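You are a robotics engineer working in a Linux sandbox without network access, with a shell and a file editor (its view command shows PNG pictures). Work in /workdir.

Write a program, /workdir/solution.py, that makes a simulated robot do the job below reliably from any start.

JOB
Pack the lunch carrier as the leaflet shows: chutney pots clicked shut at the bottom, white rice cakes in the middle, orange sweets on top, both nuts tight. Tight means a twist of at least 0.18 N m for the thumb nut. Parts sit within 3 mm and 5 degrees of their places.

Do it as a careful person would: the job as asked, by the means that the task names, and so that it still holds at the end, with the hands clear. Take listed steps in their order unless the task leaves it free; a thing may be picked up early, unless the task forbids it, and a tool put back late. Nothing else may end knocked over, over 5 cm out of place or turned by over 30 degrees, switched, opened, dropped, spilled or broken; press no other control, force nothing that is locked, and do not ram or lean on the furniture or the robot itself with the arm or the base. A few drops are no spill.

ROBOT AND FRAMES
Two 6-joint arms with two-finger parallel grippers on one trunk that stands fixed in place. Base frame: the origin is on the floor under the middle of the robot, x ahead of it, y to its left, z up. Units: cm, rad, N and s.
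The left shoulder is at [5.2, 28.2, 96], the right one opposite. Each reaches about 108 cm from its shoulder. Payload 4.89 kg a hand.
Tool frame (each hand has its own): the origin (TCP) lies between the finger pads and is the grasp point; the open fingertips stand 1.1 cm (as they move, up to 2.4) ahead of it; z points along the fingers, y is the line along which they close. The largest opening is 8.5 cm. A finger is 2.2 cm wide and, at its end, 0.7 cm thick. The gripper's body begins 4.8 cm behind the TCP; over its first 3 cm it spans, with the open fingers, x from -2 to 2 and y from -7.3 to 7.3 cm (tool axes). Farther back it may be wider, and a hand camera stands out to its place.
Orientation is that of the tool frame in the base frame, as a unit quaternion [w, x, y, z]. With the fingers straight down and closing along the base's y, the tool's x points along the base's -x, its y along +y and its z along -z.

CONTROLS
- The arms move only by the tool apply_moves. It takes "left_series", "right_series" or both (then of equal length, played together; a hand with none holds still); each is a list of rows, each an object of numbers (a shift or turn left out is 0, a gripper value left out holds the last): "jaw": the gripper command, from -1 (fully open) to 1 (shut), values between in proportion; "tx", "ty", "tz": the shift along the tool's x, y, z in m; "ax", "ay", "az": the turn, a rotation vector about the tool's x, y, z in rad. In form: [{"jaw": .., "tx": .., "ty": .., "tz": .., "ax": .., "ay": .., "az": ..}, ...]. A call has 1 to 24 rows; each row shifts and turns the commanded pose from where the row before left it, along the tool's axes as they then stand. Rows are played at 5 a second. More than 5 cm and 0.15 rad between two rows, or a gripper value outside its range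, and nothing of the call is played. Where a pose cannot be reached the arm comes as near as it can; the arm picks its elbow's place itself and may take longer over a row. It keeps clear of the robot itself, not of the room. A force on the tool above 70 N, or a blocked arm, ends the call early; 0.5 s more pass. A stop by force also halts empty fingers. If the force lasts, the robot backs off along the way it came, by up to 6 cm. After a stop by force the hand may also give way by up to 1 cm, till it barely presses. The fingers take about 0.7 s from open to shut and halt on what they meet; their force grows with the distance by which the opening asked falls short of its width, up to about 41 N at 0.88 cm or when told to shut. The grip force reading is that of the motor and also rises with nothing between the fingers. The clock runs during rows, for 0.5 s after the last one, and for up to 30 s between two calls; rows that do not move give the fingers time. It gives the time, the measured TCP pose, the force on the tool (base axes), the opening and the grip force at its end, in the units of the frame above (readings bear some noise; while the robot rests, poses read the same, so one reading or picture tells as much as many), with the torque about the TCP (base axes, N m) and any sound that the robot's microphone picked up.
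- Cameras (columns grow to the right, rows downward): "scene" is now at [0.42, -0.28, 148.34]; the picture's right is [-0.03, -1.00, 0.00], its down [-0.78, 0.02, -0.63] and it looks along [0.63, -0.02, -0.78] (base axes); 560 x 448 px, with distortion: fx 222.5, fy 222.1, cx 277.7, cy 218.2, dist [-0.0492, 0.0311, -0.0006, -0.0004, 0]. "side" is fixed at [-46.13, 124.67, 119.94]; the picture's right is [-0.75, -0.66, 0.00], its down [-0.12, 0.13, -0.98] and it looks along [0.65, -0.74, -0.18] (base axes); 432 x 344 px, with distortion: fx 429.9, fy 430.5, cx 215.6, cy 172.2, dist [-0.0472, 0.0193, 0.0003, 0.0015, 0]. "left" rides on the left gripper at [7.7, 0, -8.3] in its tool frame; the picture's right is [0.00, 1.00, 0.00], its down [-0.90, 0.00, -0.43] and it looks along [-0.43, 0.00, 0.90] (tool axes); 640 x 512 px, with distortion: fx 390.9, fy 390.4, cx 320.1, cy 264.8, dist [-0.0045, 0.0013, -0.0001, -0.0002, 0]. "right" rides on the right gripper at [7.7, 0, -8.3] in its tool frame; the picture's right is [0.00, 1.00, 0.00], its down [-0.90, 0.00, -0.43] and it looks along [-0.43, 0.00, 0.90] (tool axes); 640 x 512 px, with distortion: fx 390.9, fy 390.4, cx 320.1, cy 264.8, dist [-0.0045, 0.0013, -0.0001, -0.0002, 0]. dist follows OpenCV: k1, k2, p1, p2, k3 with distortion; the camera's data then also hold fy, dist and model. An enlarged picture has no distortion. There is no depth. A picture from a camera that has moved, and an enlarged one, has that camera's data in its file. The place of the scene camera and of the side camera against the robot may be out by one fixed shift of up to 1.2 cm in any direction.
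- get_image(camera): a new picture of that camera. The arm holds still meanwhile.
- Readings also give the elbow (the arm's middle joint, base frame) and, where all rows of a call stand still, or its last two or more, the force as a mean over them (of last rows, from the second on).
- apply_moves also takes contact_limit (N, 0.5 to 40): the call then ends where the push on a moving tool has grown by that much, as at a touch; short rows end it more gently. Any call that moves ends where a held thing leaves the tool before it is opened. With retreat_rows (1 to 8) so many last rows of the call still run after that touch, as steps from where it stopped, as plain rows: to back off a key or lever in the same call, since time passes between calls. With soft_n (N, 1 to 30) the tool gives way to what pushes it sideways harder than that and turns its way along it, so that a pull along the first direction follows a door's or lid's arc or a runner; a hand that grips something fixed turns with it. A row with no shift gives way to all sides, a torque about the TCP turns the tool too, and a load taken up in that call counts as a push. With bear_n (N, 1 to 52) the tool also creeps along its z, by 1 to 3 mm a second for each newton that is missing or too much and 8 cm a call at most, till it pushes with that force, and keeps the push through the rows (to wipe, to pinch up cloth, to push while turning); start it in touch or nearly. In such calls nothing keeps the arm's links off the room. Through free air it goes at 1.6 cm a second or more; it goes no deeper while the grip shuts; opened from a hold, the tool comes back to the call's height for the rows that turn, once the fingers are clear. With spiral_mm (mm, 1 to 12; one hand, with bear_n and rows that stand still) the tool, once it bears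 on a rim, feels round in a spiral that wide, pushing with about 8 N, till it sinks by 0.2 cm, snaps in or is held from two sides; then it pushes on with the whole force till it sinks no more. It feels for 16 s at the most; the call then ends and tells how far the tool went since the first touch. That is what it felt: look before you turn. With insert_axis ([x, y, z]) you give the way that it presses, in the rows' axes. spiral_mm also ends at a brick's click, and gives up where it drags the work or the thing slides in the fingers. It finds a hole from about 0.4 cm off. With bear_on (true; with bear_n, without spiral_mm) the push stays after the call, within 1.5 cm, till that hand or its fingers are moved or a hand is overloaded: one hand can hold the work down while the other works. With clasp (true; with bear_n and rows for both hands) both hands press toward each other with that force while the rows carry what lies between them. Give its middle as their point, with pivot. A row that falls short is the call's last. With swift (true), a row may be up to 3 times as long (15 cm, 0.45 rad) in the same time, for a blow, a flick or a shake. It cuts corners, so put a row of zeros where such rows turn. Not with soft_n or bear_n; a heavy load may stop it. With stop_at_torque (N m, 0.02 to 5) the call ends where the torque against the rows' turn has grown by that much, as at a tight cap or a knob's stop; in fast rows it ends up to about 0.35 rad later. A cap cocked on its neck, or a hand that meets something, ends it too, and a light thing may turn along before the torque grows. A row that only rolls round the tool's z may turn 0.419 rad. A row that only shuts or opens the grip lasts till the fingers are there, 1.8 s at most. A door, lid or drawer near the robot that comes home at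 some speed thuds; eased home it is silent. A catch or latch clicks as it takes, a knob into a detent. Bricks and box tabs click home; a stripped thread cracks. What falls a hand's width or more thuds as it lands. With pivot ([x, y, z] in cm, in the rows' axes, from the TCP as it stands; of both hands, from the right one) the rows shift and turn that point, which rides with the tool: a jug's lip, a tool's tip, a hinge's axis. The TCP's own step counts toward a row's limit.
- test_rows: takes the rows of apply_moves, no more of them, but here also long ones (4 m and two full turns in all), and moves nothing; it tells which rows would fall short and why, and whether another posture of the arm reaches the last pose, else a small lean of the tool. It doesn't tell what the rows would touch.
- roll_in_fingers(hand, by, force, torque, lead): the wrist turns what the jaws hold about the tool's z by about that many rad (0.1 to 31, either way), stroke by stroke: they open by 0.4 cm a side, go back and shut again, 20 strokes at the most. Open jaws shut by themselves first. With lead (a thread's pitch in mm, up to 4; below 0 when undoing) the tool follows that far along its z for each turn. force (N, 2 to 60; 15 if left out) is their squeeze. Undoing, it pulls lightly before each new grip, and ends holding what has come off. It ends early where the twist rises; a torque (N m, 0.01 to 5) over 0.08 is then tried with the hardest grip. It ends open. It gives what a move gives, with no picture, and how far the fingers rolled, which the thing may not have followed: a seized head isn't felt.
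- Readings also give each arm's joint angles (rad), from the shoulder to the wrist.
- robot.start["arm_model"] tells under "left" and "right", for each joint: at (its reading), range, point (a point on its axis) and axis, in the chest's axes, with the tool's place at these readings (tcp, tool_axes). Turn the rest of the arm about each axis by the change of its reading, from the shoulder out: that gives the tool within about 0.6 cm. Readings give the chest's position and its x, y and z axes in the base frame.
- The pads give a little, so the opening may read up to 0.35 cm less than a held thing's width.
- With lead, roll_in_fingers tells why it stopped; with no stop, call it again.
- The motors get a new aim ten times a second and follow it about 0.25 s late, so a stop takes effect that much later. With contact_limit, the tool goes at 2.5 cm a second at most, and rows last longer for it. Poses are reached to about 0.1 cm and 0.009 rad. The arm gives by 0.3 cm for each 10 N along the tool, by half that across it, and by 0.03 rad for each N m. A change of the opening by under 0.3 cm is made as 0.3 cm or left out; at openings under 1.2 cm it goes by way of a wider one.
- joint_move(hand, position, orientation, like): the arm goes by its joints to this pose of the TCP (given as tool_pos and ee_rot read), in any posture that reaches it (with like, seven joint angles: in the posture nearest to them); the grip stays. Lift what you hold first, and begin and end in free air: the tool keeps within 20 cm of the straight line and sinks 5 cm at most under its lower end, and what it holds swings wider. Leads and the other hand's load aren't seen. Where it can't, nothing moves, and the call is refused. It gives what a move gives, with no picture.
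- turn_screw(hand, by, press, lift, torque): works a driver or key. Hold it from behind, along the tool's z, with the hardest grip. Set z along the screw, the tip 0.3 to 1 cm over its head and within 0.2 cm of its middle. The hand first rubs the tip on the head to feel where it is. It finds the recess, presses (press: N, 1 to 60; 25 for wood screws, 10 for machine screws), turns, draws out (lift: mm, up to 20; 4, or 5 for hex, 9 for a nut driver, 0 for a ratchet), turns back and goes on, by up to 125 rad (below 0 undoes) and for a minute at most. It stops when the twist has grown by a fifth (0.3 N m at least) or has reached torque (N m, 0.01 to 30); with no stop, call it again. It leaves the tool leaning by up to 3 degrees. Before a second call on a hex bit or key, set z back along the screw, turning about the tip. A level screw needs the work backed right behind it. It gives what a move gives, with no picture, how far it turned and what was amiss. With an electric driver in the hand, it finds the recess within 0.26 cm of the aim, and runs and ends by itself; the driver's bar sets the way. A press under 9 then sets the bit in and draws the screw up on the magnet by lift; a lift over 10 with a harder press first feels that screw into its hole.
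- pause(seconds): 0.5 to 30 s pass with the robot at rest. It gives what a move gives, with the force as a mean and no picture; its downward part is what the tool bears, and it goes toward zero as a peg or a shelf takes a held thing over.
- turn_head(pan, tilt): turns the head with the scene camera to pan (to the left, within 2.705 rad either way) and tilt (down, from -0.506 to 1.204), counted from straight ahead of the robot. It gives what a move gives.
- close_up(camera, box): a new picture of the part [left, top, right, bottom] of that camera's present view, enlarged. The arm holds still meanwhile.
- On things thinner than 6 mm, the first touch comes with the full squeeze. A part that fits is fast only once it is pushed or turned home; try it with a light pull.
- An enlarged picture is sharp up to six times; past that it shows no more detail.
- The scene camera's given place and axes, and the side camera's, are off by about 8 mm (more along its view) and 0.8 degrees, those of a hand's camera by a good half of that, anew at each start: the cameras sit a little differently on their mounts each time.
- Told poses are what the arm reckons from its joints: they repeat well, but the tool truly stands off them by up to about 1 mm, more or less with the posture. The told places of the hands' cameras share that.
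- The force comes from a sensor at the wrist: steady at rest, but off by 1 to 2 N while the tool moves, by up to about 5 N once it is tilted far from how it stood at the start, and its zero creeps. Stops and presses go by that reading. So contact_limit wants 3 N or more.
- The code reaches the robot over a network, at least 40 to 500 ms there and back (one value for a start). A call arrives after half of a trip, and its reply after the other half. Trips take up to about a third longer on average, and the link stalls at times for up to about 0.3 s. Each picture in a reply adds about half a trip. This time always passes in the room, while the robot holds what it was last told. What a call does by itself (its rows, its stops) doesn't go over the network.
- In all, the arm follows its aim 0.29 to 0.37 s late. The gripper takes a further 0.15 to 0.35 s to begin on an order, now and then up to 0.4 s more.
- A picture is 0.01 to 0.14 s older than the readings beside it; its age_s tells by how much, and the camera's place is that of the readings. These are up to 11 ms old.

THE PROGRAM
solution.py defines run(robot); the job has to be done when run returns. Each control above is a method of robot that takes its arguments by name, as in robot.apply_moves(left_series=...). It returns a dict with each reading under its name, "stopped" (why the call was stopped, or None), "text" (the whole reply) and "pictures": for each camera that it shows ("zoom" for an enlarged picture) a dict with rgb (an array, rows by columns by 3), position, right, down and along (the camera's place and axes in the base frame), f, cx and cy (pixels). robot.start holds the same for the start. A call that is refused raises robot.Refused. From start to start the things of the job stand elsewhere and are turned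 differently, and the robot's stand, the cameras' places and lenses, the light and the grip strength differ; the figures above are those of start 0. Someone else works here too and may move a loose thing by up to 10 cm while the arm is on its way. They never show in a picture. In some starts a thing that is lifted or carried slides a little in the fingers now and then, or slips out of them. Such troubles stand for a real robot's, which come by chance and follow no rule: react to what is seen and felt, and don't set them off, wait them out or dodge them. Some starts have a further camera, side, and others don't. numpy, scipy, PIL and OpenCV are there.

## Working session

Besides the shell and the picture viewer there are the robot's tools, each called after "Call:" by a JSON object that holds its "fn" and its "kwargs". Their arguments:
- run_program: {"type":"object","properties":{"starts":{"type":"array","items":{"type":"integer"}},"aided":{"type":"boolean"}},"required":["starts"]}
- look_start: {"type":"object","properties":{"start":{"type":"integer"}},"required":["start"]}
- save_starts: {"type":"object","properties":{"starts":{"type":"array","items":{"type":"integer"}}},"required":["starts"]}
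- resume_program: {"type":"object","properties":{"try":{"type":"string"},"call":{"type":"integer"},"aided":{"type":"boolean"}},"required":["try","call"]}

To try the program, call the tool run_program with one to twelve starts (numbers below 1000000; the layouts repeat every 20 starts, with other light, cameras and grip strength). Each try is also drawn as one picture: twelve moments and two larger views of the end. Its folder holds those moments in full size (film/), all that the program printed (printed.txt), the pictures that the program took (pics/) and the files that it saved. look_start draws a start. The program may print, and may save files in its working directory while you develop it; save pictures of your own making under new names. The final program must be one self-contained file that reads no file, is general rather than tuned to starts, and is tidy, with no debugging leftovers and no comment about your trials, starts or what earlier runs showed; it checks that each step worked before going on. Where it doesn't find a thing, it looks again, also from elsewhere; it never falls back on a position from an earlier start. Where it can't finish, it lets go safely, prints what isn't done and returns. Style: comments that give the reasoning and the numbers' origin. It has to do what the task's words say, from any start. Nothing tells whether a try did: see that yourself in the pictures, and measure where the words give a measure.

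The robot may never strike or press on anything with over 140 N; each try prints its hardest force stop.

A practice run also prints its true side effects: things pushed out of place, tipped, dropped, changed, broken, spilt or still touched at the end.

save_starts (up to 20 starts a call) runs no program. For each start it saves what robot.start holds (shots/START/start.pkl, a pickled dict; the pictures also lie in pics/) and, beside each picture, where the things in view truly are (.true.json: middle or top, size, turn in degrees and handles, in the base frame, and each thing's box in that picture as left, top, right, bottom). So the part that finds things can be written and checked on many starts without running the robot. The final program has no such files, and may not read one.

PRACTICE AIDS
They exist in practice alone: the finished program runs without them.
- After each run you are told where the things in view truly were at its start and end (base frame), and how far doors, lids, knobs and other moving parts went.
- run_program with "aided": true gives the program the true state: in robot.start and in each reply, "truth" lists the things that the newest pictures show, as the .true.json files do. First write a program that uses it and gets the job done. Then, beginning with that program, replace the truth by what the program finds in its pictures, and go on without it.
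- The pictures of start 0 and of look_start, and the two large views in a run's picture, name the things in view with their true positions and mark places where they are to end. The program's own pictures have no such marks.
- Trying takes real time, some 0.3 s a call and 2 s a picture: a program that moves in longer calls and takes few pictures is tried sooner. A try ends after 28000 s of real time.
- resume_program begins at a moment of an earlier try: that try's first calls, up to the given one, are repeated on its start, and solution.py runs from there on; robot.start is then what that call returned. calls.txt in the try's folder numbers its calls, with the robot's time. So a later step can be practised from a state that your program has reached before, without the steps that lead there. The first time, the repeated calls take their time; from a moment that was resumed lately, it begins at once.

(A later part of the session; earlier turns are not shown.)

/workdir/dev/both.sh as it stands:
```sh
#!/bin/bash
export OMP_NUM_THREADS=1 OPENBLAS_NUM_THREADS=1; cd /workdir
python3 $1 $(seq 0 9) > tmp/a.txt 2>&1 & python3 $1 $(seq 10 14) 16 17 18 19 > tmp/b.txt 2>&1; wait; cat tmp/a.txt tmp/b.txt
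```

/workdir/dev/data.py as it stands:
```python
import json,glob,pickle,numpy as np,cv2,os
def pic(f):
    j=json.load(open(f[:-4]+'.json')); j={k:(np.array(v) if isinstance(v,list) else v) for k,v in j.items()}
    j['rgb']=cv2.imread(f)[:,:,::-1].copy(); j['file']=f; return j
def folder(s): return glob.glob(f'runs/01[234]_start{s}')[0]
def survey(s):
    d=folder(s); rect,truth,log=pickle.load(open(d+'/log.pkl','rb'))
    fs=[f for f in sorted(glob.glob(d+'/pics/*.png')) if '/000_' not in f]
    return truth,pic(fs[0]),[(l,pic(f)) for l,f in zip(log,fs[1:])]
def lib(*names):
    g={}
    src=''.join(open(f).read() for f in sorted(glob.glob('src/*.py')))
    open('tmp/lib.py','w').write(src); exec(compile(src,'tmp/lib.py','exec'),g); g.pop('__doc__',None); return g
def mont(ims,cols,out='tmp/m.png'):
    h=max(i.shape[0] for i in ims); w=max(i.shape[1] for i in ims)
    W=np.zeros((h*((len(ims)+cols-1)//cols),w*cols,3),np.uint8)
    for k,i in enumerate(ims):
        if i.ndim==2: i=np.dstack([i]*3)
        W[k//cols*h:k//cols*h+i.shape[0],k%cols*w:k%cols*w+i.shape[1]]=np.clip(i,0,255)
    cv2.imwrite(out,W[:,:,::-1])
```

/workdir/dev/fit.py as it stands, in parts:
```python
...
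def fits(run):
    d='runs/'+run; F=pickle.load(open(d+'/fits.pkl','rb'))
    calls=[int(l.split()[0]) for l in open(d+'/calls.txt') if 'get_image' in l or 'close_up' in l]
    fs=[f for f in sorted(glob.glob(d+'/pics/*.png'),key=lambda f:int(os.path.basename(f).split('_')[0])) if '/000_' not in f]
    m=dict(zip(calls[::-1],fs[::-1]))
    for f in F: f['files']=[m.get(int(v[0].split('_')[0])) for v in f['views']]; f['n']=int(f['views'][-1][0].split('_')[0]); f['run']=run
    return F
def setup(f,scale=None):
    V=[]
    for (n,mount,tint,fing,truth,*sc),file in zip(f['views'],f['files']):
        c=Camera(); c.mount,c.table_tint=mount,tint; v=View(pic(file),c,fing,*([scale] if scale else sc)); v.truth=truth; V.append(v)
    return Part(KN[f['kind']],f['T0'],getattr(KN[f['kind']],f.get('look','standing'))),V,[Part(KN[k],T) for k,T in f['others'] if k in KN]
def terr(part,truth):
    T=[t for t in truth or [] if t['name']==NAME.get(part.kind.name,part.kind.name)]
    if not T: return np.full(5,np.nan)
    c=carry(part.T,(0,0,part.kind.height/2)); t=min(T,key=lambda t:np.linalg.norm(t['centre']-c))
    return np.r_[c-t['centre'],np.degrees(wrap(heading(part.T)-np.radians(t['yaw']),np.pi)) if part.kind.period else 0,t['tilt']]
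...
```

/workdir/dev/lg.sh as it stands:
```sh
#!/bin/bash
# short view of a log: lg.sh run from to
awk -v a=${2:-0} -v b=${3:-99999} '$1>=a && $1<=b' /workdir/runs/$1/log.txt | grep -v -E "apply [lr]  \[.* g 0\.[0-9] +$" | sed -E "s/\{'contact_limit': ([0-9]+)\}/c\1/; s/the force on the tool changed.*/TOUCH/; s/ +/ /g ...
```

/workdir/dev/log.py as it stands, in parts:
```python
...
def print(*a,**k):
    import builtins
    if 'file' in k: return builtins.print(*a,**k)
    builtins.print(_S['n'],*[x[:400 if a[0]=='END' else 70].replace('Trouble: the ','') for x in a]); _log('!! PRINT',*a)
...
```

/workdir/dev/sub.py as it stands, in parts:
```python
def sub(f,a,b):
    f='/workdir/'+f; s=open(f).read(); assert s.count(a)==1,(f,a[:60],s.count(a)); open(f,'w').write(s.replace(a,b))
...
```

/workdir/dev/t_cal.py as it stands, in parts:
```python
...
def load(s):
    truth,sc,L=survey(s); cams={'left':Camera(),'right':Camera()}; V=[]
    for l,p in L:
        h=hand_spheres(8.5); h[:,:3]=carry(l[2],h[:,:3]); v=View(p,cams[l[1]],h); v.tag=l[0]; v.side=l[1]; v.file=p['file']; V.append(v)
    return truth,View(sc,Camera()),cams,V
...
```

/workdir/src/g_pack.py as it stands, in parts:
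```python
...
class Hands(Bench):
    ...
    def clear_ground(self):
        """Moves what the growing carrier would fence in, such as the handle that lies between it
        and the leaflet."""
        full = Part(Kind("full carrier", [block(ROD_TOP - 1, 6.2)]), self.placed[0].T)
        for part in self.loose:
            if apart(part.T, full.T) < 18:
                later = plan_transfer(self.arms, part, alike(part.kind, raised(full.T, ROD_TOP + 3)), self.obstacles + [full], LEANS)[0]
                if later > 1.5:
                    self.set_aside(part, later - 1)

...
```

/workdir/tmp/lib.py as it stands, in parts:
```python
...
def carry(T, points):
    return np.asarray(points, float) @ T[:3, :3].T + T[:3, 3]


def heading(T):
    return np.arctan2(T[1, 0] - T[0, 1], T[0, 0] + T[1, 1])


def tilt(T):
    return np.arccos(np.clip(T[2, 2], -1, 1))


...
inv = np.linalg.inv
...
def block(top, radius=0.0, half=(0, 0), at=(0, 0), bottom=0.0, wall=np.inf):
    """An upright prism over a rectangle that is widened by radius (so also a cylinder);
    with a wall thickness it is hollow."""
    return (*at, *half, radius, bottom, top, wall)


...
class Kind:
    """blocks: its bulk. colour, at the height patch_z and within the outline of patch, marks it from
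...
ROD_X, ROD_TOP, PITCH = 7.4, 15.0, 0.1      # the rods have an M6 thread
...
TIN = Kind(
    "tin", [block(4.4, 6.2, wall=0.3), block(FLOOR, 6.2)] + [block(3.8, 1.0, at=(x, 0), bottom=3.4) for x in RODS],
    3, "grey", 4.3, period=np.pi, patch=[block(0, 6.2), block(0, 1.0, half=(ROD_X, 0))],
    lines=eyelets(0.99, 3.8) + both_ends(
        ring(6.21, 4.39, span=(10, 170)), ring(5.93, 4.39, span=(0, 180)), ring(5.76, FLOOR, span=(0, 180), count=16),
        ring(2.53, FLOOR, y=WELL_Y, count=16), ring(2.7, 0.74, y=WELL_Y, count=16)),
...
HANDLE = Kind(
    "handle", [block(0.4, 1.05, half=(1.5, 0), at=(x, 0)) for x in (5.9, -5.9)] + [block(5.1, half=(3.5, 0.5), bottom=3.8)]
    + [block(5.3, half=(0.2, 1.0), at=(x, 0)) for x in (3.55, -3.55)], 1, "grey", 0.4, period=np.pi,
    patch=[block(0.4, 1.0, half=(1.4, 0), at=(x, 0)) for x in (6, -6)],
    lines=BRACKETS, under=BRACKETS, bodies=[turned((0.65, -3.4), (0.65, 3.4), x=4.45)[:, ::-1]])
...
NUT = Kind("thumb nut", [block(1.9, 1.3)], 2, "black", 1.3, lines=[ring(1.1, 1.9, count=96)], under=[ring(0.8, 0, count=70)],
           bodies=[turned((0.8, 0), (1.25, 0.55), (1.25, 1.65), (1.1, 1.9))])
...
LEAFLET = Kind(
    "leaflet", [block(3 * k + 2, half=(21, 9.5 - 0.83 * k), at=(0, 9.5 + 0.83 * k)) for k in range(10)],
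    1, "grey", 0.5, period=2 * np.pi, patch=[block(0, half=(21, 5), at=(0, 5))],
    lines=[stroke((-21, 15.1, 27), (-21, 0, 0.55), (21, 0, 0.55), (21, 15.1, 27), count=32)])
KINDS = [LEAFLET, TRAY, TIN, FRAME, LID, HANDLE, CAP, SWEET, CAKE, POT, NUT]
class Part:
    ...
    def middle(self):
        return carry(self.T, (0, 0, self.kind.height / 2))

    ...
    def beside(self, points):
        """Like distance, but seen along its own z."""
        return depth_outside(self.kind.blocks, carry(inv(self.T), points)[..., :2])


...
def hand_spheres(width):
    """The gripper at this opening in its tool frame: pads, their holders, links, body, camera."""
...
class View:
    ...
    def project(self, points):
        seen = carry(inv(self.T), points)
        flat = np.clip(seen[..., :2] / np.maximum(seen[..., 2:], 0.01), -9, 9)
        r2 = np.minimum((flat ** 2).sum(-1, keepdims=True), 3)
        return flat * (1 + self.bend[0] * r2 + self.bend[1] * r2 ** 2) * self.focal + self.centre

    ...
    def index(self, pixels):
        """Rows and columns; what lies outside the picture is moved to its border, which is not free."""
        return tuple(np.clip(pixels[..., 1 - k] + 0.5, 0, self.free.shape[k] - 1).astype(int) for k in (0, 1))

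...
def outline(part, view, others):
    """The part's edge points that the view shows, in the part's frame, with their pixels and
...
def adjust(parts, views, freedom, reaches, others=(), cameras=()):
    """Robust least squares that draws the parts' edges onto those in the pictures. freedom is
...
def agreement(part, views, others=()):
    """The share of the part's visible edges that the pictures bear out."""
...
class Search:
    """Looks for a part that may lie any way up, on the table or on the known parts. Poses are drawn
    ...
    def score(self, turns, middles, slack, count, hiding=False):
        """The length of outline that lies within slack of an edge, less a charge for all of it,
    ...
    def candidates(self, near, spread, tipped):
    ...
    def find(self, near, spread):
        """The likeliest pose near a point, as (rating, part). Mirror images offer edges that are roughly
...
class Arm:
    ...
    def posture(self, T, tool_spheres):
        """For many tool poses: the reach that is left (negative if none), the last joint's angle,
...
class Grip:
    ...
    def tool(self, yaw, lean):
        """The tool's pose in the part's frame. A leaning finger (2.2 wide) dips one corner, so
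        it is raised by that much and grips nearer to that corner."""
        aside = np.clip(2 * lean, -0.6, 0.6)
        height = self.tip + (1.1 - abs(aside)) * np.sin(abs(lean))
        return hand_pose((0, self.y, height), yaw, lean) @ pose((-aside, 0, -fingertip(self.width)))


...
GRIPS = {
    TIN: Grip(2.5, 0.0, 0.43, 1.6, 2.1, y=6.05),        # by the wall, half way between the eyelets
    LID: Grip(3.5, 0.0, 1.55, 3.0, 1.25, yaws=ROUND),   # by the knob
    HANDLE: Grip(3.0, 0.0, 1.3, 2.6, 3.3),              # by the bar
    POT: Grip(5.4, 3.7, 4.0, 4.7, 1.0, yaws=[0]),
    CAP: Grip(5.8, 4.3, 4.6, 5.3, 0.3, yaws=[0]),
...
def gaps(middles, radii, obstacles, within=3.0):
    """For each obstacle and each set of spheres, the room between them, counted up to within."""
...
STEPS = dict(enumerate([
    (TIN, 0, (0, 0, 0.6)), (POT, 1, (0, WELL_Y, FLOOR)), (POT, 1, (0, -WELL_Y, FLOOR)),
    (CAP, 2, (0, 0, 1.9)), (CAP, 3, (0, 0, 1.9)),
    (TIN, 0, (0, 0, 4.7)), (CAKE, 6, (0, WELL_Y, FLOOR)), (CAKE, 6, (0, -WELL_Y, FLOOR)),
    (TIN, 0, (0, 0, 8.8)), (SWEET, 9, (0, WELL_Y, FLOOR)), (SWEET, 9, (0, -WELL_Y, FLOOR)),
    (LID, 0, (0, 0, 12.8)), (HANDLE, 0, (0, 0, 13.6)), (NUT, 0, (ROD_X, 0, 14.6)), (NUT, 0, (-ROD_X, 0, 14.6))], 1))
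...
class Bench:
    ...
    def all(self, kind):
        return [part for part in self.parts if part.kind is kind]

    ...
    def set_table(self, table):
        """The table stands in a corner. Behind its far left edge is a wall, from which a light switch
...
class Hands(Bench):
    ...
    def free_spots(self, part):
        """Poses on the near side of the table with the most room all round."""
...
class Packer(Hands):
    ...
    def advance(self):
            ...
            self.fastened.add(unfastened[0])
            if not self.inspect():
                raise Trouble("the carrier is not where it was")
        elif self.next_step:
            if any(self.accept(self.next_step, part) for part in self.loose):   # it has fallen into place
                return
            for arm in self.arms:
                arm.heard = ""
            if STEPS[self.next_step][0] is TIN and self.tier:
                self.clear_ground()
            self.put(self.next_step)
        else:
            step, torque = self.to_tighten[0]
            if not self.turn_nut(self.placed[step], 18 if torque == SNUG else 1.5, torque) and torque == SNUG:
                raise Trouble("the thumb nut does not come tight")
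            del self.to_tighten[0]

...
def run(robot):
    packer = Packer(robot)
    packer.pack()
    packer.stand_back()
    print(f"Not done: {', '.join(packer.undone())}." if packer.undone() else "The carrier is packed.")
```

```bash
cd /workdir && W=170 dev/lg.sh 037_start15 441 473 | head -24; ls runs/037_start15/pics | awk -F_ '$1>=441 && $1<=460' | grep png | tr '\n' ' '; grep -m1 "found" runs/037_start15/log.txt
```

```text
441 fit inspect sweet q 0.01 c 0.00 moved [0 0 0] err [0.02 -0.03 0.04]
441 fit inspect sweet q 0.00 c 0.00 moved [0 0 0] err [0.01 0.02 0.04]
441 fit confirm carrier lid q 0.98 moved [0.06 -0.01 0.02] [0 0 0.2] err [0.07 -0.01 0.01] yaw -0.5
441 fit inspect frame q 0.50 moved [0 -0.03 0] [0 0 -0.1] err [0.02 0.02 -0.01] yaw 0.3
441 placed 0 1 2 3 4 5 6 7 8 9 10 11 12
441 PUT 13
441 plan handle [76.16 6.87] cost inf 0.1s
441 SET_ASIDE handle
441 plan handle [76.16 6.87] cost inf 0.1s
441 RESCUE handle
441 rescue plan handle[76.2 6.9 74] cost 1.02 left width 7.45 hand 20 -> 20 goal [45.38 3.37 73.59] t0 1.3s
446 fit reach handle q 0.97 moved [0.02 0.04 -0.06] err [-0.08 -0.05 -0.02] yaw 0.0
450 l c5 [76.01 6.69 78.18] F [-0.1 -0.1 0.9] w 8.51 g 0.1 
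451 l [76.03 6.72 78.23] F [-0.5 0.9 5.1] w 8.16 g 35.5 
451 !! TROUBLE in rescue the fingers missed the handle
451 !! TROUBLE in put the fingers missed the handle
451 !! PRINT Trouble: the fingers missed the handle.
451 EMPTY_HAND
453 SURVEY
471 TAKE_STOCK
471 found 18 frame[68.8 1.5 74] leaflet[83.4 5.7 74] tray[75.5 -29.1 74] handle[76.1 6.9 74] thumb nut[59.2 24.4 74] thumb nut[60.9 32.2 74]
473 fit follow_carrier carrier lid q 0.98 moved [0.04 0.07 0.02] [0 0 -0.1] err [0.07 -0.01 0.01] yaw -0.5
473 fit inspect frame q 0.48 moved [0 -0.01 0] [0 0 -0.3] err [0.02 0.03 -0.01] yaw 0.1
473 placed 0 1 2 3 4 5 6 7 8 9 10 11 12
441_right.png 444_right.png 445_right.png 450_right.png 460_right.png   41   85.4   found 18 leaflet[83.4  5.8 74. ] tray[ 75.5 -29.1  74. ] tin[43.4  3.2 74. ] tin[54.4 13.4 74. ] tin[ 57.1 -11.5  74. ] frame[68.9  1.5 74. ] carrier lid[ 94.4 -17.9  74. ] handle[76.2  6.9 74. ] pot lid[81.1 -9.5 74. ] pot lid[88. -6. 74.] sweet[ 85.3 -33.1  74.4] sweet[ 77.3 -39.8  74.4] rice cake[ 72.7 -31.9  74.4] rice cake[ 78.4 -26.3  74.4] chutney pot[ 68.2 -24.8  74.4] chutney pot[ 72.9 -20.6  74.4] thumb nut[60.9 32.2 74. ] thumb nut[59.2 24.4 74. ]
```

View /workdir/runs/038_start15/pics/000_scene.png

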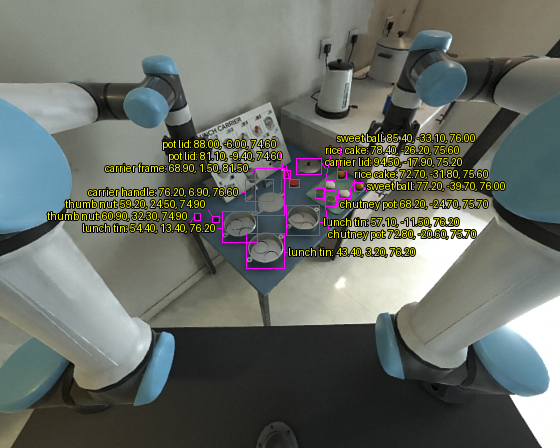

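```bash
cd /workdir && cat dev/cr.py; ls runs/037_start15/pics | grep png | wc -l; ls runs/037_start15/pics | grep png | sed -n '1,400p' | tr '\n' ' ' | cut -c1-1500; sed -n 444,453p runs/037_start15/calls.txt | cut -c1-200
```

```text
# crops of fits: cr.py run:n:kind ...
import sys; sys.path.insert(0,'dev')
from fit import *
ims=[]; S=int(os.environ.get('S',320)); cache={}
for a in sys.argv[1:]:
    w=a.split(':')
    if len(w)==3: run=w.pop(0)
    if run not in cache: cache[run]=fits(run)
    rod=w[1][:3]=='rod'
    f=[f for f in cache[run] if f['n']==int(w[0]) and ('frame' if rod else w[1]) in f['kind']][-1]
    p,V,O=setup(f); p.T=f['T0' if os.environ.get('PRE') else 'T']; v=V[-1]
    c=carry(p.T,(0,0,p.kind.height/2)); half=p.kind.radius*1.25+.7
    if rod: c=carry(p.T,(ROD_X*(1 if w[1][3]=='+' else -1),0,14.3)); half=1.5
    q=v.project(c); k=S/2/(half*v.focal[0]/carry(inv(v.T),c)[2]); M=np.array([[k,0,S/2-k*q[0]],[0,k,S/2-k*q[1]]])
    im=cv2.warpAffine(np.uint8(255*(v.rgb/255)**.8),M,(S,S),flags=cv2.INTER_CUBIC); _,px,n=outline(p,v,O)
    if len(px):
        for x,ok in zip(px,nearest_edges(v,px,n,.9+.04*v.focal[0]/np.linalg.norm(v.T[:3,3]-p.T[:3,3]))[1]):
            x=np.rint(M@[*x,1]).astype(int); cv2.rectangle(im,x.tolist(),(x+1).tolist(),(0,255,0) if ok else (255,0,255),-1)
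    cv2.putText(im,'%s %d %s %.2f'%(run[9:],f['n'],f['by'],f['q']),(3,14),0,.45,(255,255,0)); ims.append(im)
mont(ims,min(len(ims),int(os.environ.get('C',4))))
207
000_left.png 000_right.png 000_scene.png 000_side.png 002_scene.png 007_left.png 010_left.png 012_left.png 015_left.png 018_left.png 020_left.png 023_left.png 025_left.png 028_left.png 032_right.png 035_right.png 037_right.png 040_right.png 043_right.png 045_right.png 048_right.png 050_right.png 053_right.png 060_left.png 067_left.png 071_left.png 072_left.png 078_left.png 090_left.png 096_right.png 103_right.png 108_right.png 109_right.png 114_right.png 126_right.png 129_right.png 136_right.png 139_right.png 140_right.png 146_right.png 157_right.png 161_right.png 166_right.png 171_right.png 172_right.png 177_right.png 188_right.png 199_right.png 203_right.png 209_right.png 214_right.png 215_right.png 220_right.png 231_right.png 242_right.png 247_left.png 254_left.png 257_left.png 258_left.png 263_left.png 273_left.png 279_right.png 285_right.png 289_right.png 290_right.png 296_right.png 305_right.png 308_right.png 314_right.png 317_right.png 318_right.png 323_right.png 333_right.png 338_left.png 343_left.png 346_left.png 347_left.png 352_left.png 362_left.png 368_right.png 374_right.png 377_right.png 378_right.png 383_right.png 394_right.png 397_right.png 402_left.png 406_left.png 408_left.png 410_left.png 414_right.png 416_right.png 418_right.png 420_right.png 424_right.png 426_right.png 428_right.png 430_right.png 432_right.png 435_right.png 441_right.png 444_right.png 445_right.png 450_right.png 460_right.png 463_right.png 470_right.png 473_right.png 474_right.png 479_rig
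444 939.6 s apply_moves
445 941.0 s apply_moves
446 941.3 s get_image
447 943.0 s apply_moves
448 944.3 s apply_moves
449 945.7 s apply_moves
450 948.8 s apply_moves
451 951.0 s apply_moves
452 952.7 s apply_moves
453 954.6 s apply_moves
```

```bash
cd /workdir && cat dev/fit.py | head -30; S=640 python3 dev/cr.py 037_start15:446:handle
```

```text
import sys,time; sys.path.insert(0,'dev')
from t_cal import *
KN={k.name:k for k in KINDS}
def fits(run):
    d='runs/'+run; F=pickle.load(open(d+'/fits.pkl','rb'))
    calls=[int(l.split()[0]) for l in open(d+'/calls.txt') if 'get_image' in l or 'close_up' in l]
    fs=[f for f in sorted(glob.glob(d+'/pics/*.png'),key=lambda f:int(os.path.basename(f).split('_')[0])) if '/000_' not in f]
    m=dict(zip(calls[::-1],fs[::-1]))
    for f in F: f['files']=[m.get(int(v[0].split('_')[0])) for v in f['views']]; f['n']=int(f['views'][-1][0].split('_')[0]); f['run']=run
    return F
def setup(f,scale=None):
    V=[]
    for (n,mount,tint,fing,truth,*sc),file in zip(f['views'],f['files']):
        c=Camera(); c.mount,c.table_tint=mount,tint; v=View(pic(file),c,fing,*([scale] if scale else sc)); v.truth=truth; V.append(v)
    return Part(KN[f['kind']],f['T0'],getattr(KN[f['kind']],f.get('look','standing'))),V,[Part(KN[k],T) for k,T in f['others'] if k in KN]
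def terr(part,truth):
    T=[t for t in truth or [] if t['name']==NAME.get(part.kind.name,part.kind.name)]
    if not T: return np.full(5,np.nan)
    c=carry(part.T,(0,0,part.kind.height/2)); t=min(T,key=lambda t:np.linalg.norm(t['centre']-c))
    return np.r_[c-t['centre'],np.degrees(wrap(heading(part.T)-np.radians(t['yaw']),np.pi)) if part.kind.period else 0,t['tilt']]
if __name__=='__main__':
    ims=[]; k=float(os.environ.get('K',1))
    for f in fits(sys.argv[1]):
        if str(f['n']) in sys.argv[2:] and len(f['views'])<4:
            p,V,O=setup(f); q=Part(p.kind,f['T'])
            for x in ((p,q) if not os.environ.get('AFTER') else (q,)):
                im=draw(V[-1],[x],k,O); cv2.putText(im,'%d %s %s %.2f'%(f['n'],f['by'],f['kind'],agreement(x,V,O)),(5,20),0,.6,(255,255,0),2); ims.append(im)
    mont(ims,int(os.environ.get('C',2)))
```

View /workdir/tmp/m.png

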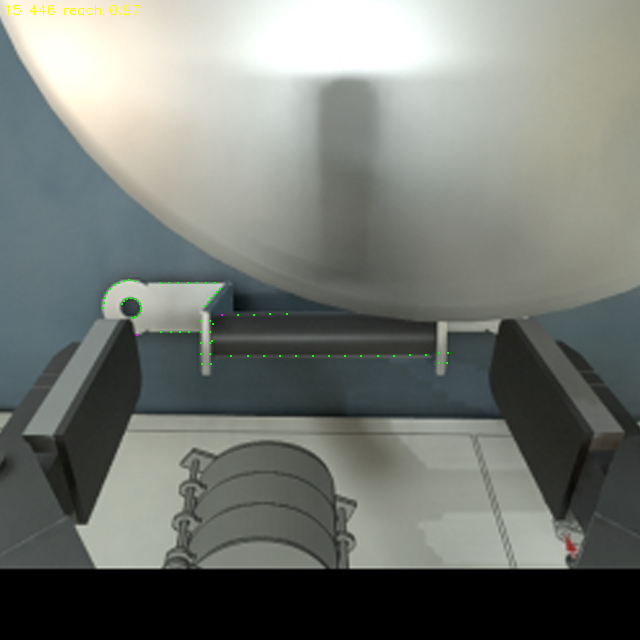

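```bash
cd /workdir && cat > dev/ckl.py <<'E'
import sys,time; sys.path.insert(0,'dev')
from data import *
G=lib(); globals().update(G)
np.set_printoptions(precision=2,suppress=True,linewidth=200)
class R:
    Refused=ValueError
def bench(run,n):
    r=R(); r.start=pickle.load(open('shots/%d/start.pkl'%(int(run.split('start')[1])%20),'rb')); s=Packer(r)
    C=pickle.load(open(f'runs/{run}/ck.pkl','rb')); d=C[max(k for k in C if k<=n)]
    s.set_table(Part(Kind('table',d['table'][1]),d['table'][0])); K={k.name:k for k in KINDS}
    s.parts=[Part(K[k],T,K[k].fallen if tilt(T)>.02 else None) for k,T in d['parts']]; s.placed={k:s.parts[i] for k,i in d['placed'].items()}
    s.last_seen=d['last']
    return s
E
cat > /tmp/t.py <<'E'
import sys; sys.path.insert(0,'dev')
from ckl import *
for n in (60,207):
    s=bench('037_start15',n); h=s.all(HANDLE)[0]; L=s.all(LEAFLET)[0]; F=s.placed[0]
    print(n,'handle in leaflet',(inv(L.T)@h.T)[:3,3],np.degrees(heading(inv(L.T)@h.T)),'frame in leaflet',(inv(L.T)@F.T)[:3,3],np.degrees(heading(inv(L.T)@F.T)))
    g=GRIPS[HANDLE]; O=[o for o in s.obstacles if o is not h]
    for arm in s.arms:
      for yaw in g.yaws:
        for lean in np.radians((0,20,-20,40,-40)):
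            T=(h.T@g.tool(yaw,lean))[None]; sp,roll,m,r=arm.posture(T,hand_spheres(g.wide)); room=gaps(m,r,O)[:,0]
            if n==60 or lean==0: print(arm.side,'%.0f %.0f'%(np.degrees(yaw),np.degrees(lean)),'spare %.1f'%sp[0],[(o.kind.name,round(x,2)) for o,x in zip(O,room) if x<1])
E
OMP_NUM_THREADS=1 python3 /tmp/t.py | sed 's/np.float64//g'
```

```text
60 handle in leaflet [-5.85 -4.43  0.  ] -179.0098296650334 frame in leaflet [ -7.06 -13.42   0.  ] 2.441643340617638
left 0 0 spare 13.9 []
left 0 20 spare 5.0 []
left 0 -20 spare 22.0 []
left 0 40 spare -4.3 []
left 0 -40 spare 28.4 []
left 180 0 spare 13.9 []
left 180 20 spare 22.0 []
left 180 -20 spare 5.0 []
left 180 40 spare 28.4 []
left 180 -40 spare -4.3 []
right 0 0 spare 6.8 []
right 0 20 spare 4.8 []
right 0 -20 spare 8.0 []
right 0 40 spare 1.8 []
right 0 -40 spare 8.5 []
right 180 0 spare 6.8 []
right 180 20 spare 8.0 []
right 180 -20 spare 4.8 []
right 180 40 spare 8.5 []
right 180 -40 spare 1.8 []
207 handle in leaflet [-5.85 -4.43  0.  ] -179.0098296650334 frame in leaflet [ -7.02 -13.38   0.  ] 2.419895389696717
left 0 0 spare 13.9 [('tin', (-0.13)), ('pot lid', (0.86))]
left 180 0 spare 13.9 [('tin', (-0.13)), ('pot lid', (0.86))]
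right 0 0 spare 6.8 [('tin', (-0.13)), ('pot lid', (0.86))]
right 180 0 spare 6.8 [('tin', (-0.13)), ('pot lid', (0.86))]
```

```bash
cd /workdir && cat dev/sub.py && cat > /tmp/e.py <<'E'
import sys; sys.path.insert(0,'dev')
from sub import *
sub('g_pack','if STEPS[self.next_step][0] is TIN and self.tier:','if STEPS[self.next_step][0] is TIN:')
E
python3 /tmp/e.py; cat > /tmp/t.py <<'E'
import sys; sys.path.insert(0,'dev')
from ckl import *
s=bench('037_start15',60)
pickle.dump([(KINDS.index(p.kind),p.T) for p in s.parts],open('tmp/parts15.pkl','wb')); pickle.dump((s.table.T,s.table.kind.blocks),open('tmp/table15.pkl','wb'))
print(s.table.T[:3,3],np.degrees(heading(s.table.T)),s.table.kind.blocks)
for T in s.free_spots(s.all(HANDLE)[0]): print(T[:3,3],np.degrees(heading(T)))
E
OMP_NUM_THREADS=1 python3 /tmp/t.py; sed -i 's/\$(seq 10 14) 16 17 18 19/$(seq 10 19)/' dev/both.sh; dev/both.sh dev/fake.py | cut -c1-330
```

```text
def sub(f,a,b):
    f='/workdir/'+f; s=open(f).read(); assert s.count(a)==1,(f,a[:60],s.count(a)); open(f,'w').write(s.replace(a,b))
def cut(f,a,z,b):
    f='/workdir/'+f; s=open(f).read(); assert s.count(a)==1,(f,a[:60],s.count(a)); i=s.index(a); j=s.index(z,i+1) if z else len(s); open(f,'w').write(s[:i]+b+s[j:])
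[75.38  0.37 73.99] 45.0 [(0, 0, np.float64(30.582368850708008), np.float64(36.06244659423828), 0.0, np.float64(-73.99350045631215), 0, inf)]
[69.38 33.37 73.99] 45.0
0 [4, 4]|tin R0 0.2|pot R0 1.4|pot R0 1.2|lid R0 2.5|lid R0 2.8|*hand L0 1.0|tin L0 0.2|cake R0 2.0|cake R0 2.0|tin L0 0.2|swee R0 2.0|swee R0 2.1|lid R10 1.5|hand L0 0.1|nut R0 0.8|nut L0 0.8 rows 2357 5s
1 [4, 4]|tin L0 0.2|pot R0 1.2|pot R0 1.5|lid R0 2.6|lid R10 2.8|*hand L0 0.4|tin L0 0.2|cake R0 2.0|cake R0 2.0|tin L0 0.2|swee R0 1.5|*swee R40 4.9|swee R0 1.3|lid R10 1.2|hand L0 0.1|nut R0 0.9|nut L0 0.8 rows 2487 5s
2 [4, 4]|tin R0 0.2|pot R0 1.3|pot R0 1.6|lid L0 2.4|lid R0 2.5|*hand L0 0.3|tin L0 0.2|cake R0 2.0|cake R0 2.0|tin L0 0.2|swee R0 1.5|swee R0 1.7|lid R10 1.3|hand L0 0.1|nut L0 1.2|nut L10 1.4 rows 2291 5s
3 [4, 4]|tin L0 0.2|pot R0 1.3|pot R0 1.9|lid R0 2.3|lid R0 2.5|tin L0 0.2|cake R0 2.0|cake R0 2.2|tin L0 0.2|swee R0 1.5|swee R10 4.6|lid R0 0.5|hand L10 1.4|nut L0 0.8|nut L0 1.0 rows 2198 5s
4 [4, 4]|tin L0 0.2|pot L0 1.3|pot R0 1.2|lid R0 2.4|lid R0 2.5|*hand L0 0.1|tin L0 0.2|cake R0 2.0|cake R0 2.1|tin L0 0.2|swee R0 1.5|swee R0 1.5|lid R0 0.7|hand L0 0.1|nut L0 0.8|nut L0 1.0 rows 2247 4s
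5 [4, 4]|tin L0 0.2|pot R0 1.5|pot R0 1.8|lid R0 2.4|lid R0 2.3|*hand L0 1.8|tin L0 0.2|cake R0 2.0|cake R0 2.0|tin L0 0.2|swee R0 1.5|swee R-10 2.9|lid R0 1.1|hand L0 0.1|nut L0 0.9|nut L0 1.3 rows 2238 5s
6 [4, 4]|tin L0 0.2|pot R0 1.3|pot R0 1.3|lid R0 2.4|lid R0 2.5|*hand L0 0.0|tin L0 0.2|cake R0 2.0|cake R0 2.2|tin L0 0.2|swee R0 1.6|swee R0 1.6|lid R0 0.5|hand L0 0.1|nut L0 0.8|nut L0 0.8 rows 2266 4s
7 [4, 4]|tin R0 0.2|pot R0 1.3|pot R0 1.7|lid R0 2.4|lid R0 2.8|*hand L0 0.7|tin L0 0.2|cake R0 2.0|cake R0 2.0|tin L0 0.2|swee R0 2.0|swee R10 3.3|lid R10 1.5|hand L0 0.1|nut R0 0.8|nut L0 1.1 rows 2368 5s
8 [4, 4]|tin L0 0.2|pot R0 1.3|pot R0 1.7|lid R0 2.6|lid R0 2.8|*hand L0 0.8|tin L0 0.2|cake R0 2.0|cake R0 2.0|tin L0 0.2|swee R0 1.5|swee R0 1.5|lid R10 1.3|hand L0 0.1|nut R0 0.8|nut L0 0.8 rows 2375 4s
9 [4, 4]|tin L0 0.2|pot R0 1.3|pot R0 1.6|lid R0 2.4|lid R0 2.9|*hand L0 0.2|tin L0 0.2|cake R0 2.0|cake R0 2.0|tin L0 0.2|swee R0 1.5|swee R-10 3.3|lid R10 1.3|hand L0 0.1|nut R0 0.8|nut L0 0.9 rows 2395 4s
10 [4, 4]|tin R0 0.2|pot R0 1.3|pot R0 1.3|lid R0 2.3|lid L10 3.2|*hand L0 0.1|tin L0 0.2|cake R0 2.0|cake R0 2.0|tin L0 0.2|swee R0 1.5|swee R0 1.5|lid R10 1.6|hand L0 0.1|nut L0 0.8|nut L0 0.8 rows 2209 5s
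11 [4, 4]|tin L0 0.2|pot R0 1.3|pot R0 1.7|lid R0 2.6|lid R20 3.6|tin L0 0.2|cake R0 2.0|cake R0 2.0|tin L0 0.2|swee R0 1.5|swee R10 3.4|*lid R40 3.8|lid R0 0.5|hand L0 0.3|nut R0 1.3|nut L-10 1.9 rows 2505 6s
12 [4, 4]|tin L0 0.2|pot R0 1.5|pot R0 1.7|lid R0 2.4|lid R0 2.4|*hand L0 0.2|tin L0 0.2|cake R0 2.0|cake R0 2.0|tin L0 0.2|swee R0 1.5|swee R10 3.7|lid R0 0.5|hand L0 0.1|nut L0 0.8|nut L0 0.8 rows 2295 7s
13 [4, 4]|tin L0 0.2|pot R0 1.3|pot R0 1.5|lid L0 2.4|lid R0 2.5|*hand L0 0.1|tin L0 0.2|cake R0 2.0|cake R0 2.0|tin L0 0.2|swee R0 1.6|swee R10 3.1|lid R20 1.8|hand L0 0.1|nut L0 0.8|nut L0 0.9 rows 2298 4s
14 [4, 4]|tin L0 0.2|pot R0 2.1|pot R0 2.1|lid L0 2.4|lid R0 2.4|*hand L0 0.0|tin L0 0.2|cake R0 2.0|cake R0 2.0|tin L0 0.2|swee R0 1.5|swee R0 1.9|lid R0 1.0|hand L0 0.1|nut L0 0.8|nut L0 1.1 rows 2278 5s
15 [4, 4]|tin L0 0.2|pot R0 1.5|pot R0 1.2|lid R0 2.3|lid R0 2.7|*hand R-40 8.6|tin L0 0.2|cake R0 2.0|cake R0 2.0|tin L0 0.2|swee R10 3.0|swee R10 4.1|lid R10 1.1|hand L0 0.1|nut L0 0.8|nut L0 0.8 rows 2329 5s
16 [4, 4]|tin L0 0.2|pot R0 1.5|pot R0 1.6|lid R0 2.3|lid R0 2.6|*hand L0 0.6|tin L0 0.2|cake R0 2.0|cake R0 2.1|tin L0 0.2|swee R0 2.1|swee R0 2.2|lid R10 1.2|hand L0 0.1|nut L0 0.8|nut L10 1.8 rows 2271 4s
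17 [3, 3]|tin L0 0.2|pot R0 1.4|pot R0 1.3|lid R0 2.4|lid R20 3.8|*hand L0 0.4|tin L0 0.2|cake R0 2.0|cake R0 2.0|tin L0 0.2|swee R0 1.5|swee R10 3.2|lid R20 2.5|hand L0 0.1|nut L10 1.8|nut L20 2.1 rows 2383 4s
18 [4, 4]|tin L0 0.2|pot R0 1.3|pot R0 1.3|lid R0 2.4|lid R0 2.7|*hand L0 0.3|tin L0 0.2|cake R0 2.0|cake R0 2.0|tin L0 0.2|swee R0 2.6|swee R10 3.1|lid R10 1.3|hand L0 0.1|nut R0 0.8|nut L0 0.8 rows 2364 5s
19 [4, 4]|tin L0 0.2|pot R0 1.2|pot R0 1.3|lid R0 2.4|lid R0 2.3|*hand L0 0.1|tin L0 0.2|cake R0 2.0|cake R0 2.0|tin L0 0.2|swee R0 2.8|swee R10 3.4|lid R0 0.5|hand L0 0.1|nut L0 0.8|nut L0 0.8 rows 2254 4sTraceback (most recent call last):
  File "/tmp/e.py", line 3, in <module>
    sub('g_pack','if STEPS[self.next_step][0] is TIN and self.tier:','if STEPS[self.next_step][0] is TIN:')
    ~~~^^^^^^^^^^^^^^^^^^^^^^^^^^^^^^^^^^^^^^^^^^^^^^^^^^^^^^^^^^^^^^^^^^^^^^^^^^^^^^^^^^^^^^^^^^^^^^^^^^^^
  File "/workdir/dev/sub.py", line 2, in sub
    f='/workdir/'+f; s=open(f).read(); assert s.count(a)==1,(f,a[:60],s.count(a)); open(f,'w').write(s.replace(a,b))
                       ~~~~^^^
FileNotFoundError: [Errno 2] No such file or directory: '/workdir/g_pack'
```

```bash
cd /workdir && cat > /tmp/e.py <<'E'
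import sys; sys.path.insert(0,'dev')
from sub import *
g='src/g_pack.py'
sub(g,'if STEPS[self.next_step][0] is TIN and self.tier:','if STEPS[self.next_step][0] is TIN:')
sub(g,'''        and the leaflet."""
        full = Part(Kind("full carrier", [block(ROD_TOP - 1, 6.2)]), self.placed[0].T)
''','''        and the leaflet. Spots are scarce until the first tin is on, so what can wait for that does."""
        full = Part(Kind("carrier", [block(ROD_TOP - 1 if self.tier else TIN.height + 0.6, 6.2)]), self.placed[0].T)
''')
E
python3 /tmp/e.py;  dev/both.sh dev/fake.py | python3 -c "
import sys
for l in sys.stdin:
    w=l.strip().split('|'); print(w[0][:3],[(i,x) for i,x in enumerate(w) if '*' in x or 'TROUBLE' in x])"
```

```text
0 [ [(6, '*hand L0 1.0')]
1 [ [(6, '*hand L0 0.4'), (12, '*swee R40 4.9')]
2 [ [(6, '*hand L0 0.3')]
3 [ []
4 [ [(6, '*hand L0 0.1')]
5 [ [(6, '*hand L0 1.8')]
6 [ [(6, '*hand L0 0.0')]
7 [ [(6, '*hand L0 0.7')]
8 [ [(6, '*hand L0 0.8')]
9 [ [(6, '*hand L0 0.2')]
10  [(6, '*hand L0 0.1')]
11  [(12, '*lid R40 3.8')]
12  [(6, '*hand L0 0.2')]
13  [(6, '*hand L0 0.1')]
14  [(6, '*hand L0 0.0')]
15  [(1, '*hand L0 0.2')]
16  [(6, '*hand L0 0.6')]
17  [(6, '*hand L0 0.4')]
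18  [(6, '*hand L0 0.3')]
19  [(6, '*hand L0 0.1')]
```

```bash
cd /workdir && grep -E "search|rescue plan|examined|TROUBLE in (put|rescue)" runs/037_start17/log.txt | sed -E 's/ +/ /g' | cut -c1-170 | tail -32
```

```text
 617 1458.7 !! TROUBLE in put no thumb nut in sight
 643 1533.7 search thumb nut[84.7 22.7 74.1]t13 near [84.45 22.91 74.97] views 4 score 0.18 q 0.42 err [ 0.11 -0.29 -0.24] tilt 90 9s
 643 1533.7 examined False 
 645 1548.3 search thumb nut[84.5 22.9 74. ]t0 near [83.02 26.01 76.95] views 6 score 0.07 q 0.52 err [ 0.07 -0.26 -0.37] tilt 90 19s
 653 1581.5 search thumb nut[84.7 22.9 74.1]t13 near [84.47 22.94 74.93] views 4 score 0.18 q 0.41 err [ 0.07 -0.25 -0.23] tilt 90 10s
 653 1581.5 examined False 
 653 1581.5 !! TROUBLE in put no thumb nut in sight
 670 1632.4 search thumb nut[84.9 23.9 75.4]t89 near [83.02 26.01 76.95] views 6 score 0.15 q 0.61 err [ 0.04 -0.16 0.1 ] tilt 90 19s
 680 1672.5 search thumb nut[84.8 23.9 75.3]t90 near [84.44 23.04 75.4 ] views 4 score 0.33 q 0.58 err [ 0.11 -0.15 -0.03] tilt 90 11s
 680 1672.5 examined True thumb nut[84.8 23.9 75.3]t90
 680 1672.5 rescue plan thumb nut[84.8 23.9 75.3]t90 cost inf 1.3s
 680 1672.5 !! TROUBLE in rescue no way to take hold of the thumb nut
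 697 1726.5 search thumb nut[75.8 -4.1 91.2]t68 near [83.02 26.01 76.95] views 6 score 0.07 q 0.48 err [-5.7 5.58 2.66] tilt 0 23s
 706 1770.9 search thumb nut[77.4 -2.7 90. ]t107 near [76.3 -3.42 91.56] views 4 score 0.17 q 0.56 err [-5.31 5.65 0.78] tilt 0 17s
 706 1770.9 examined True thumb nut[77.4 -2.7 90. ]t107
 706 1770.9 rescue plan thumb nut[77.4 -2.7 90. ]t107 cost inf 1.8s
 706 1770.9 !! TROUBLE in rescue no way to take hold of the thumb nut
 732 1851.6 search thumb nut[85.3 22.3 74.9]t65 near [84.45 22.93 74.97] views 4 score 0.14 q 0.36 err [ 0.21 -0.41 -0.05] tilt 90 13s
 732 1851.6 examined False 
 734 1869.5 search thumb nut[84.4 22.9 74. ]t2 near [83.02 26.01 76.95] views 6 score 0.09 q 0.54 err [ 0.07 -0.24 -0.39] tilt 90 21s
 742 1905.5 search thumb nut[84.7 22.9 74.1]t12 near [84.47 22.96 74.91] views 4 score 0.16 q 0.40 err [ 0.11 -0.26 -0.27] tilt 90 11s
 742 1905.5 examined False 
 742 1905.5 !! TROUBLE in put no thumb nut in sight
 759 1959.2 search thumb nut[84.8 24. 75.4]t89 near [83.02 26.01 76.95] views 6 score 0.15 q 0.60 err [-0. -0.05 0.09] tilt 90 23s
 769 2003.4 search thumb nut[84.9 24. 75.3]t90 near [84.4 23.15 75.39] views 4 score 0.38 q 0.64 err [ 0.12 -0.12 -0.03] tilt 90 10s
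 769 2003.4 examined True thumb nut[84.9 24. 75.3]t90
 769 2003.4 rescue plan thumb nut[84.9 24. 75.3]t90 cost inf 1.5s
 769 2003.4 !! TROUBLE in rescue no way to take hold of the thumb nut
 786 2062.7 search thumb nut[76.3 -1.1 89.8]t103 near [83.02 26.01 76.95] views 6 score 0.08 q 0.46 err [-6.41 7.22 0.66] tilt 0 25s
 794 2107.1 search thumb nut[77. -3.3 89.1]t177 near [75.59 -1.78 89.56] views 4 score 0.03 q 0.30 err [-4.99 5.68 -0.73] tilt 0 15s
 794 2107.1 examined False 
 794 2107.1 !! TROUBLE in put no thumb nut in sight
```

```bash
cd /workdir && cat dev/t_search.py; cat > /tmp/t.py <<'E'
import sys; sys.path.insert(0,'dev')
from fit import *
F=[f for f in fits('037_start17') if f['by']=='search']
Tt=[f for f in F if f['n']==769][0]['T']; ims=[]; S=256
for n in (643,769):
    f=[f for f in F if f['n']==n][0]; p,V,O=setup(f); p.T=Tt
    for v in V:
        c=p.middle; q=v.project(c); k=S/2/(5*v.focal[0]/carry(inv(v.T),c)[2]); M=np.array([[k,0,S/2-k*q[0]],[0,k,S/2-k*q[1]]])
        im=cv2.warpAffine(np.uint8(255*(v.rgb/255)**.7),M,(S,S),flags=cv2.INTER_CUBIC); _,px,nn=outline(p,v,O)
        for x in px[::2]:
            x=np.rint(M@[*x,1]).astype(int); im[x[1],x[0]]=(0,255,0)
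        ims.append(im)
mont(ims,4)
E
OMP_NUM_THREADS=1 python3 /tmp/t.py
```

```text
import sys; sys.path.insert(0,'dev')
from fit import *
cache={}; ims=[]
for a in sys.argv[1:]:
    w=a.split(':')
    if len(w)==4: run=w.pop(0); cache={run:fits(run)}
    f=[f for f in cache[run] if f['by']=='search' and abs(f['n']-int(w[0]))<(1 if w[2]=='4' else 40) and w[1] in f['kind'] and (len(f['views'])>4)==(w[2]=='8')][0]
    p,V,O=setup(f); d=list(pickle.load(open(f'runs/{run}/ck.pkl','rb')).values())[0]; table=Part(Kind('table',d['table'][1]),d['table'][0]); t=time.time()
    s,p=Search(p.kind,V,O,table).find(f['T0'][:3,3],f['freedom'])
    print(run[4:],*w,'rating %.2f q %.2f t%d'%(s,agreement(p,V,O),np.degrees(tilt(p.T))),terr(p,[t for v in V for t in v.truth or []])[[0,1,2,4]],'%.0fs'%(time.time()-t),flush=True)
    ims+=[crop(v,p,p.kind.radius*1.3+1,220,O) for v in V[:4]]
if os.environ.get('DRAW'): mont(ims,4)
```

View /workdir/tmp/m.png

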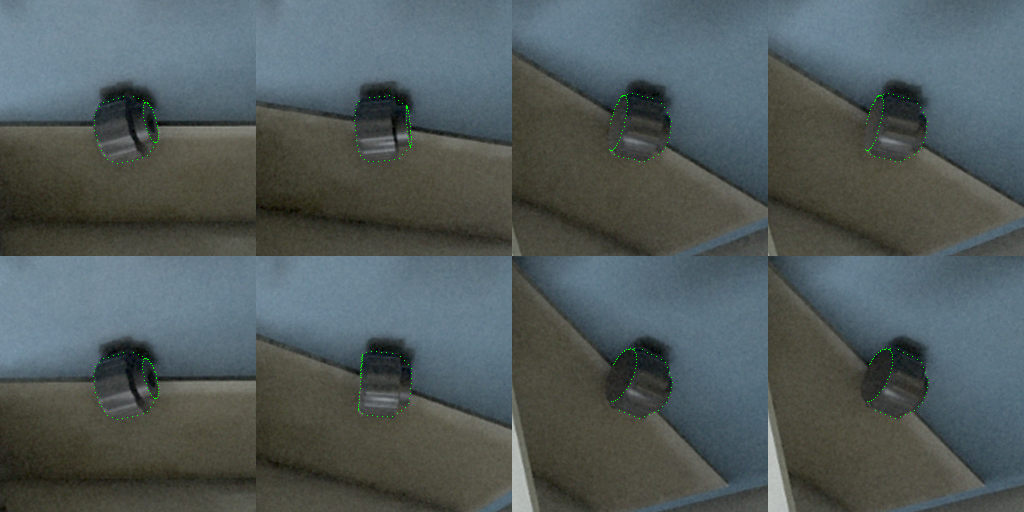

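```bash
cd /workdir && cat > /tmp/t.py <<'E'
import sys; sys.path.insert(0,'dev')
from fit import *
run='037_start17'
F=[f for f in fits(run) if f['by']=='search']
Tt=[f for f in F if f['n']==769][0]['T']
d=list(pickle.load(open(f'runs/{run}/ck.pkl','rb')).values())[0]; table=Part(Kind('table',d['table'][1]),d['table'][0])
for n in (643,645,697):
    f=[f for f in F if f['n']==n][0]; p,V,O=setup(f); p.T=Tt
    S=Search(p.kind,V,O,table)
    print(n,'beside',table.beside(p.middle),[o.beside(p.middle) for o in O if o.kind is LEAFLET])
    for T in (Tt,f['T']):
        p.T=T; adjust([p], V, (0.2, 0.2, 0.2, 0.05, 0.05, 0), (3, 2, 1.5), O)
        print('  t%d'%np.degrees(tilt(p.T)),p.middle,[S.score(p.T[None,:3,:3],p.middle[None],sl,c)[0].round(2) for sl,c in((.37,24),(.25,64),(.14,64))],agreement(p,V,O))
    for tipped in (False,True):
        print([(int(np.degrees(tilt(T))),np.linalg.norm(Part(NUT,T).middle-Part(NUT,Tt).middle).round(1).item()) for T in S.candidates(f['T0'][:3,3],f['freedom'],tipped)])
E
OMP_NUM_THREADS=1 python3 /tmp/t.py | sed 's/np.float64//g'; python3 - <<'E'
import cv2,numpy as np
ims=[cv2.resize(cv2.imread(f'/workdir/shots/{n}/pics/000_scene.png')[0:260,60:340],None,fx=1.2,fy=1.2) for n in (0,3,7,11,17,19)]
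cv2.imwrite('/workdir/tmp/m.png',np.vstack([np.hstack(ims[:3]),np.hstack(ims[3:])]))
E
```

```text
643 beside -13.716223626200012 [(1.0453878837806485)]
  t90 [84.5  23.06 75.28] [(1.2), (1.17), (1.03)] 0.48722316865417375
  t12 [84.5  22.93 75.05] [(1.37), (1.29), (1.04)] 0.40373563218390807
[(0, 0.4), (0, 0.4)]
[(47, 0.2), (19, 0.2), (26, 0.2), (53, 0.2), (21, 0.2), (58, 0.1), (46, 4.9), (33, 5.0), (24, 0.2), (54, 0.3), (42, 5.0), (50, 0.2), (46, 4.9), (50, 0.2), (53, 0.3), (39, 5.2)]Traceback (most recent call last):
  File "/tmp/t.py", line 8, in <module>
    f=[f for f in F if f['n']==n][0]; p,V,O=setup(f); p.T=Tt
      ~~~~~~~~~~~~~~~~~~~~~~~~~~~^^^
IndexError: list index out of range
```

View /workdir/tmp/m.png

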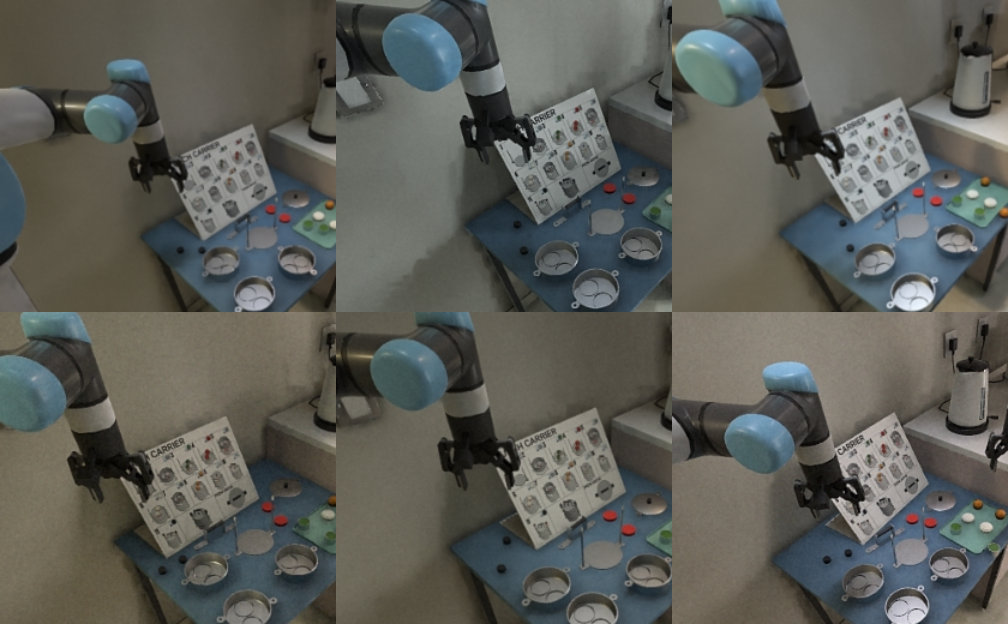

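```bash
cd /workdir && cp -r src /tmp/src_037 && cat > dev/t_sall.py <<'E'
# regression over all recorded searches: t_sall.py part(0/1) 4|8
import sys; sys.path.insert(0,'dev')
from fit import *
k=0; seen=set()
for d in sorted(glob.glob('runs/03[1-9]_*')+glob.glob('runs/04*')):
    run=d[5:]
    if not os.path.exists(d+'/fits.pkl') or not os.path.exists(d+'/ck.pkl') or not glob.glob(d+'/pics/*.png'): continue
    c=list(pickle.load(open(d+'/ck.pkl','rb')).values())[0]; table=Part(Kind('table',c['table'][1]),c['table'][0])
    for f in fits(run):
        if f['by']!='search' or (len(f['views'])>4)!=(sys.argv[2]=='8') or None in f['files']: continue
        key=(run,f['kind'],tuple(np.rint(f['T'][:3,3]/2)),int(tilt(f['T'])*2))
        if key in seen: continue
        seen.add(key); k+=1
        if k%2!=int(sys.argv[1]): continue
        try: p,V,O=setup(f)
        except Exception as e: continue
        t=time.time(); s,p=Search(p.kind,V,O,table).find(f['T0'][:3,3],f['freedom'])
        e=terr(p,[t for v in V for t in v.truth or []])
        print(run,f['n'],f['kind'].split()[-1],'r %.2f q %.2f t%d/%.0f err %.2f'%(s,agreement(p,V,O),np.degrees(tilt(p.T)),e[4],np.linalg.norm(e[:3])),'%.0fs'%(time.time()-t),flush=True)
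E
export OMP_NUM_THREADS=1 OPENBLAS_NUM_THREADS=1; python3 dev/t_sall.py 0 4 > tmp/s_old0.txt 2>&1 & python3 dev/t_sall.py 1 4 > tmp/s_old1.txt 2>&1; wait; cat tmp/s_old?.txt | wc -l
```

```text
31
```

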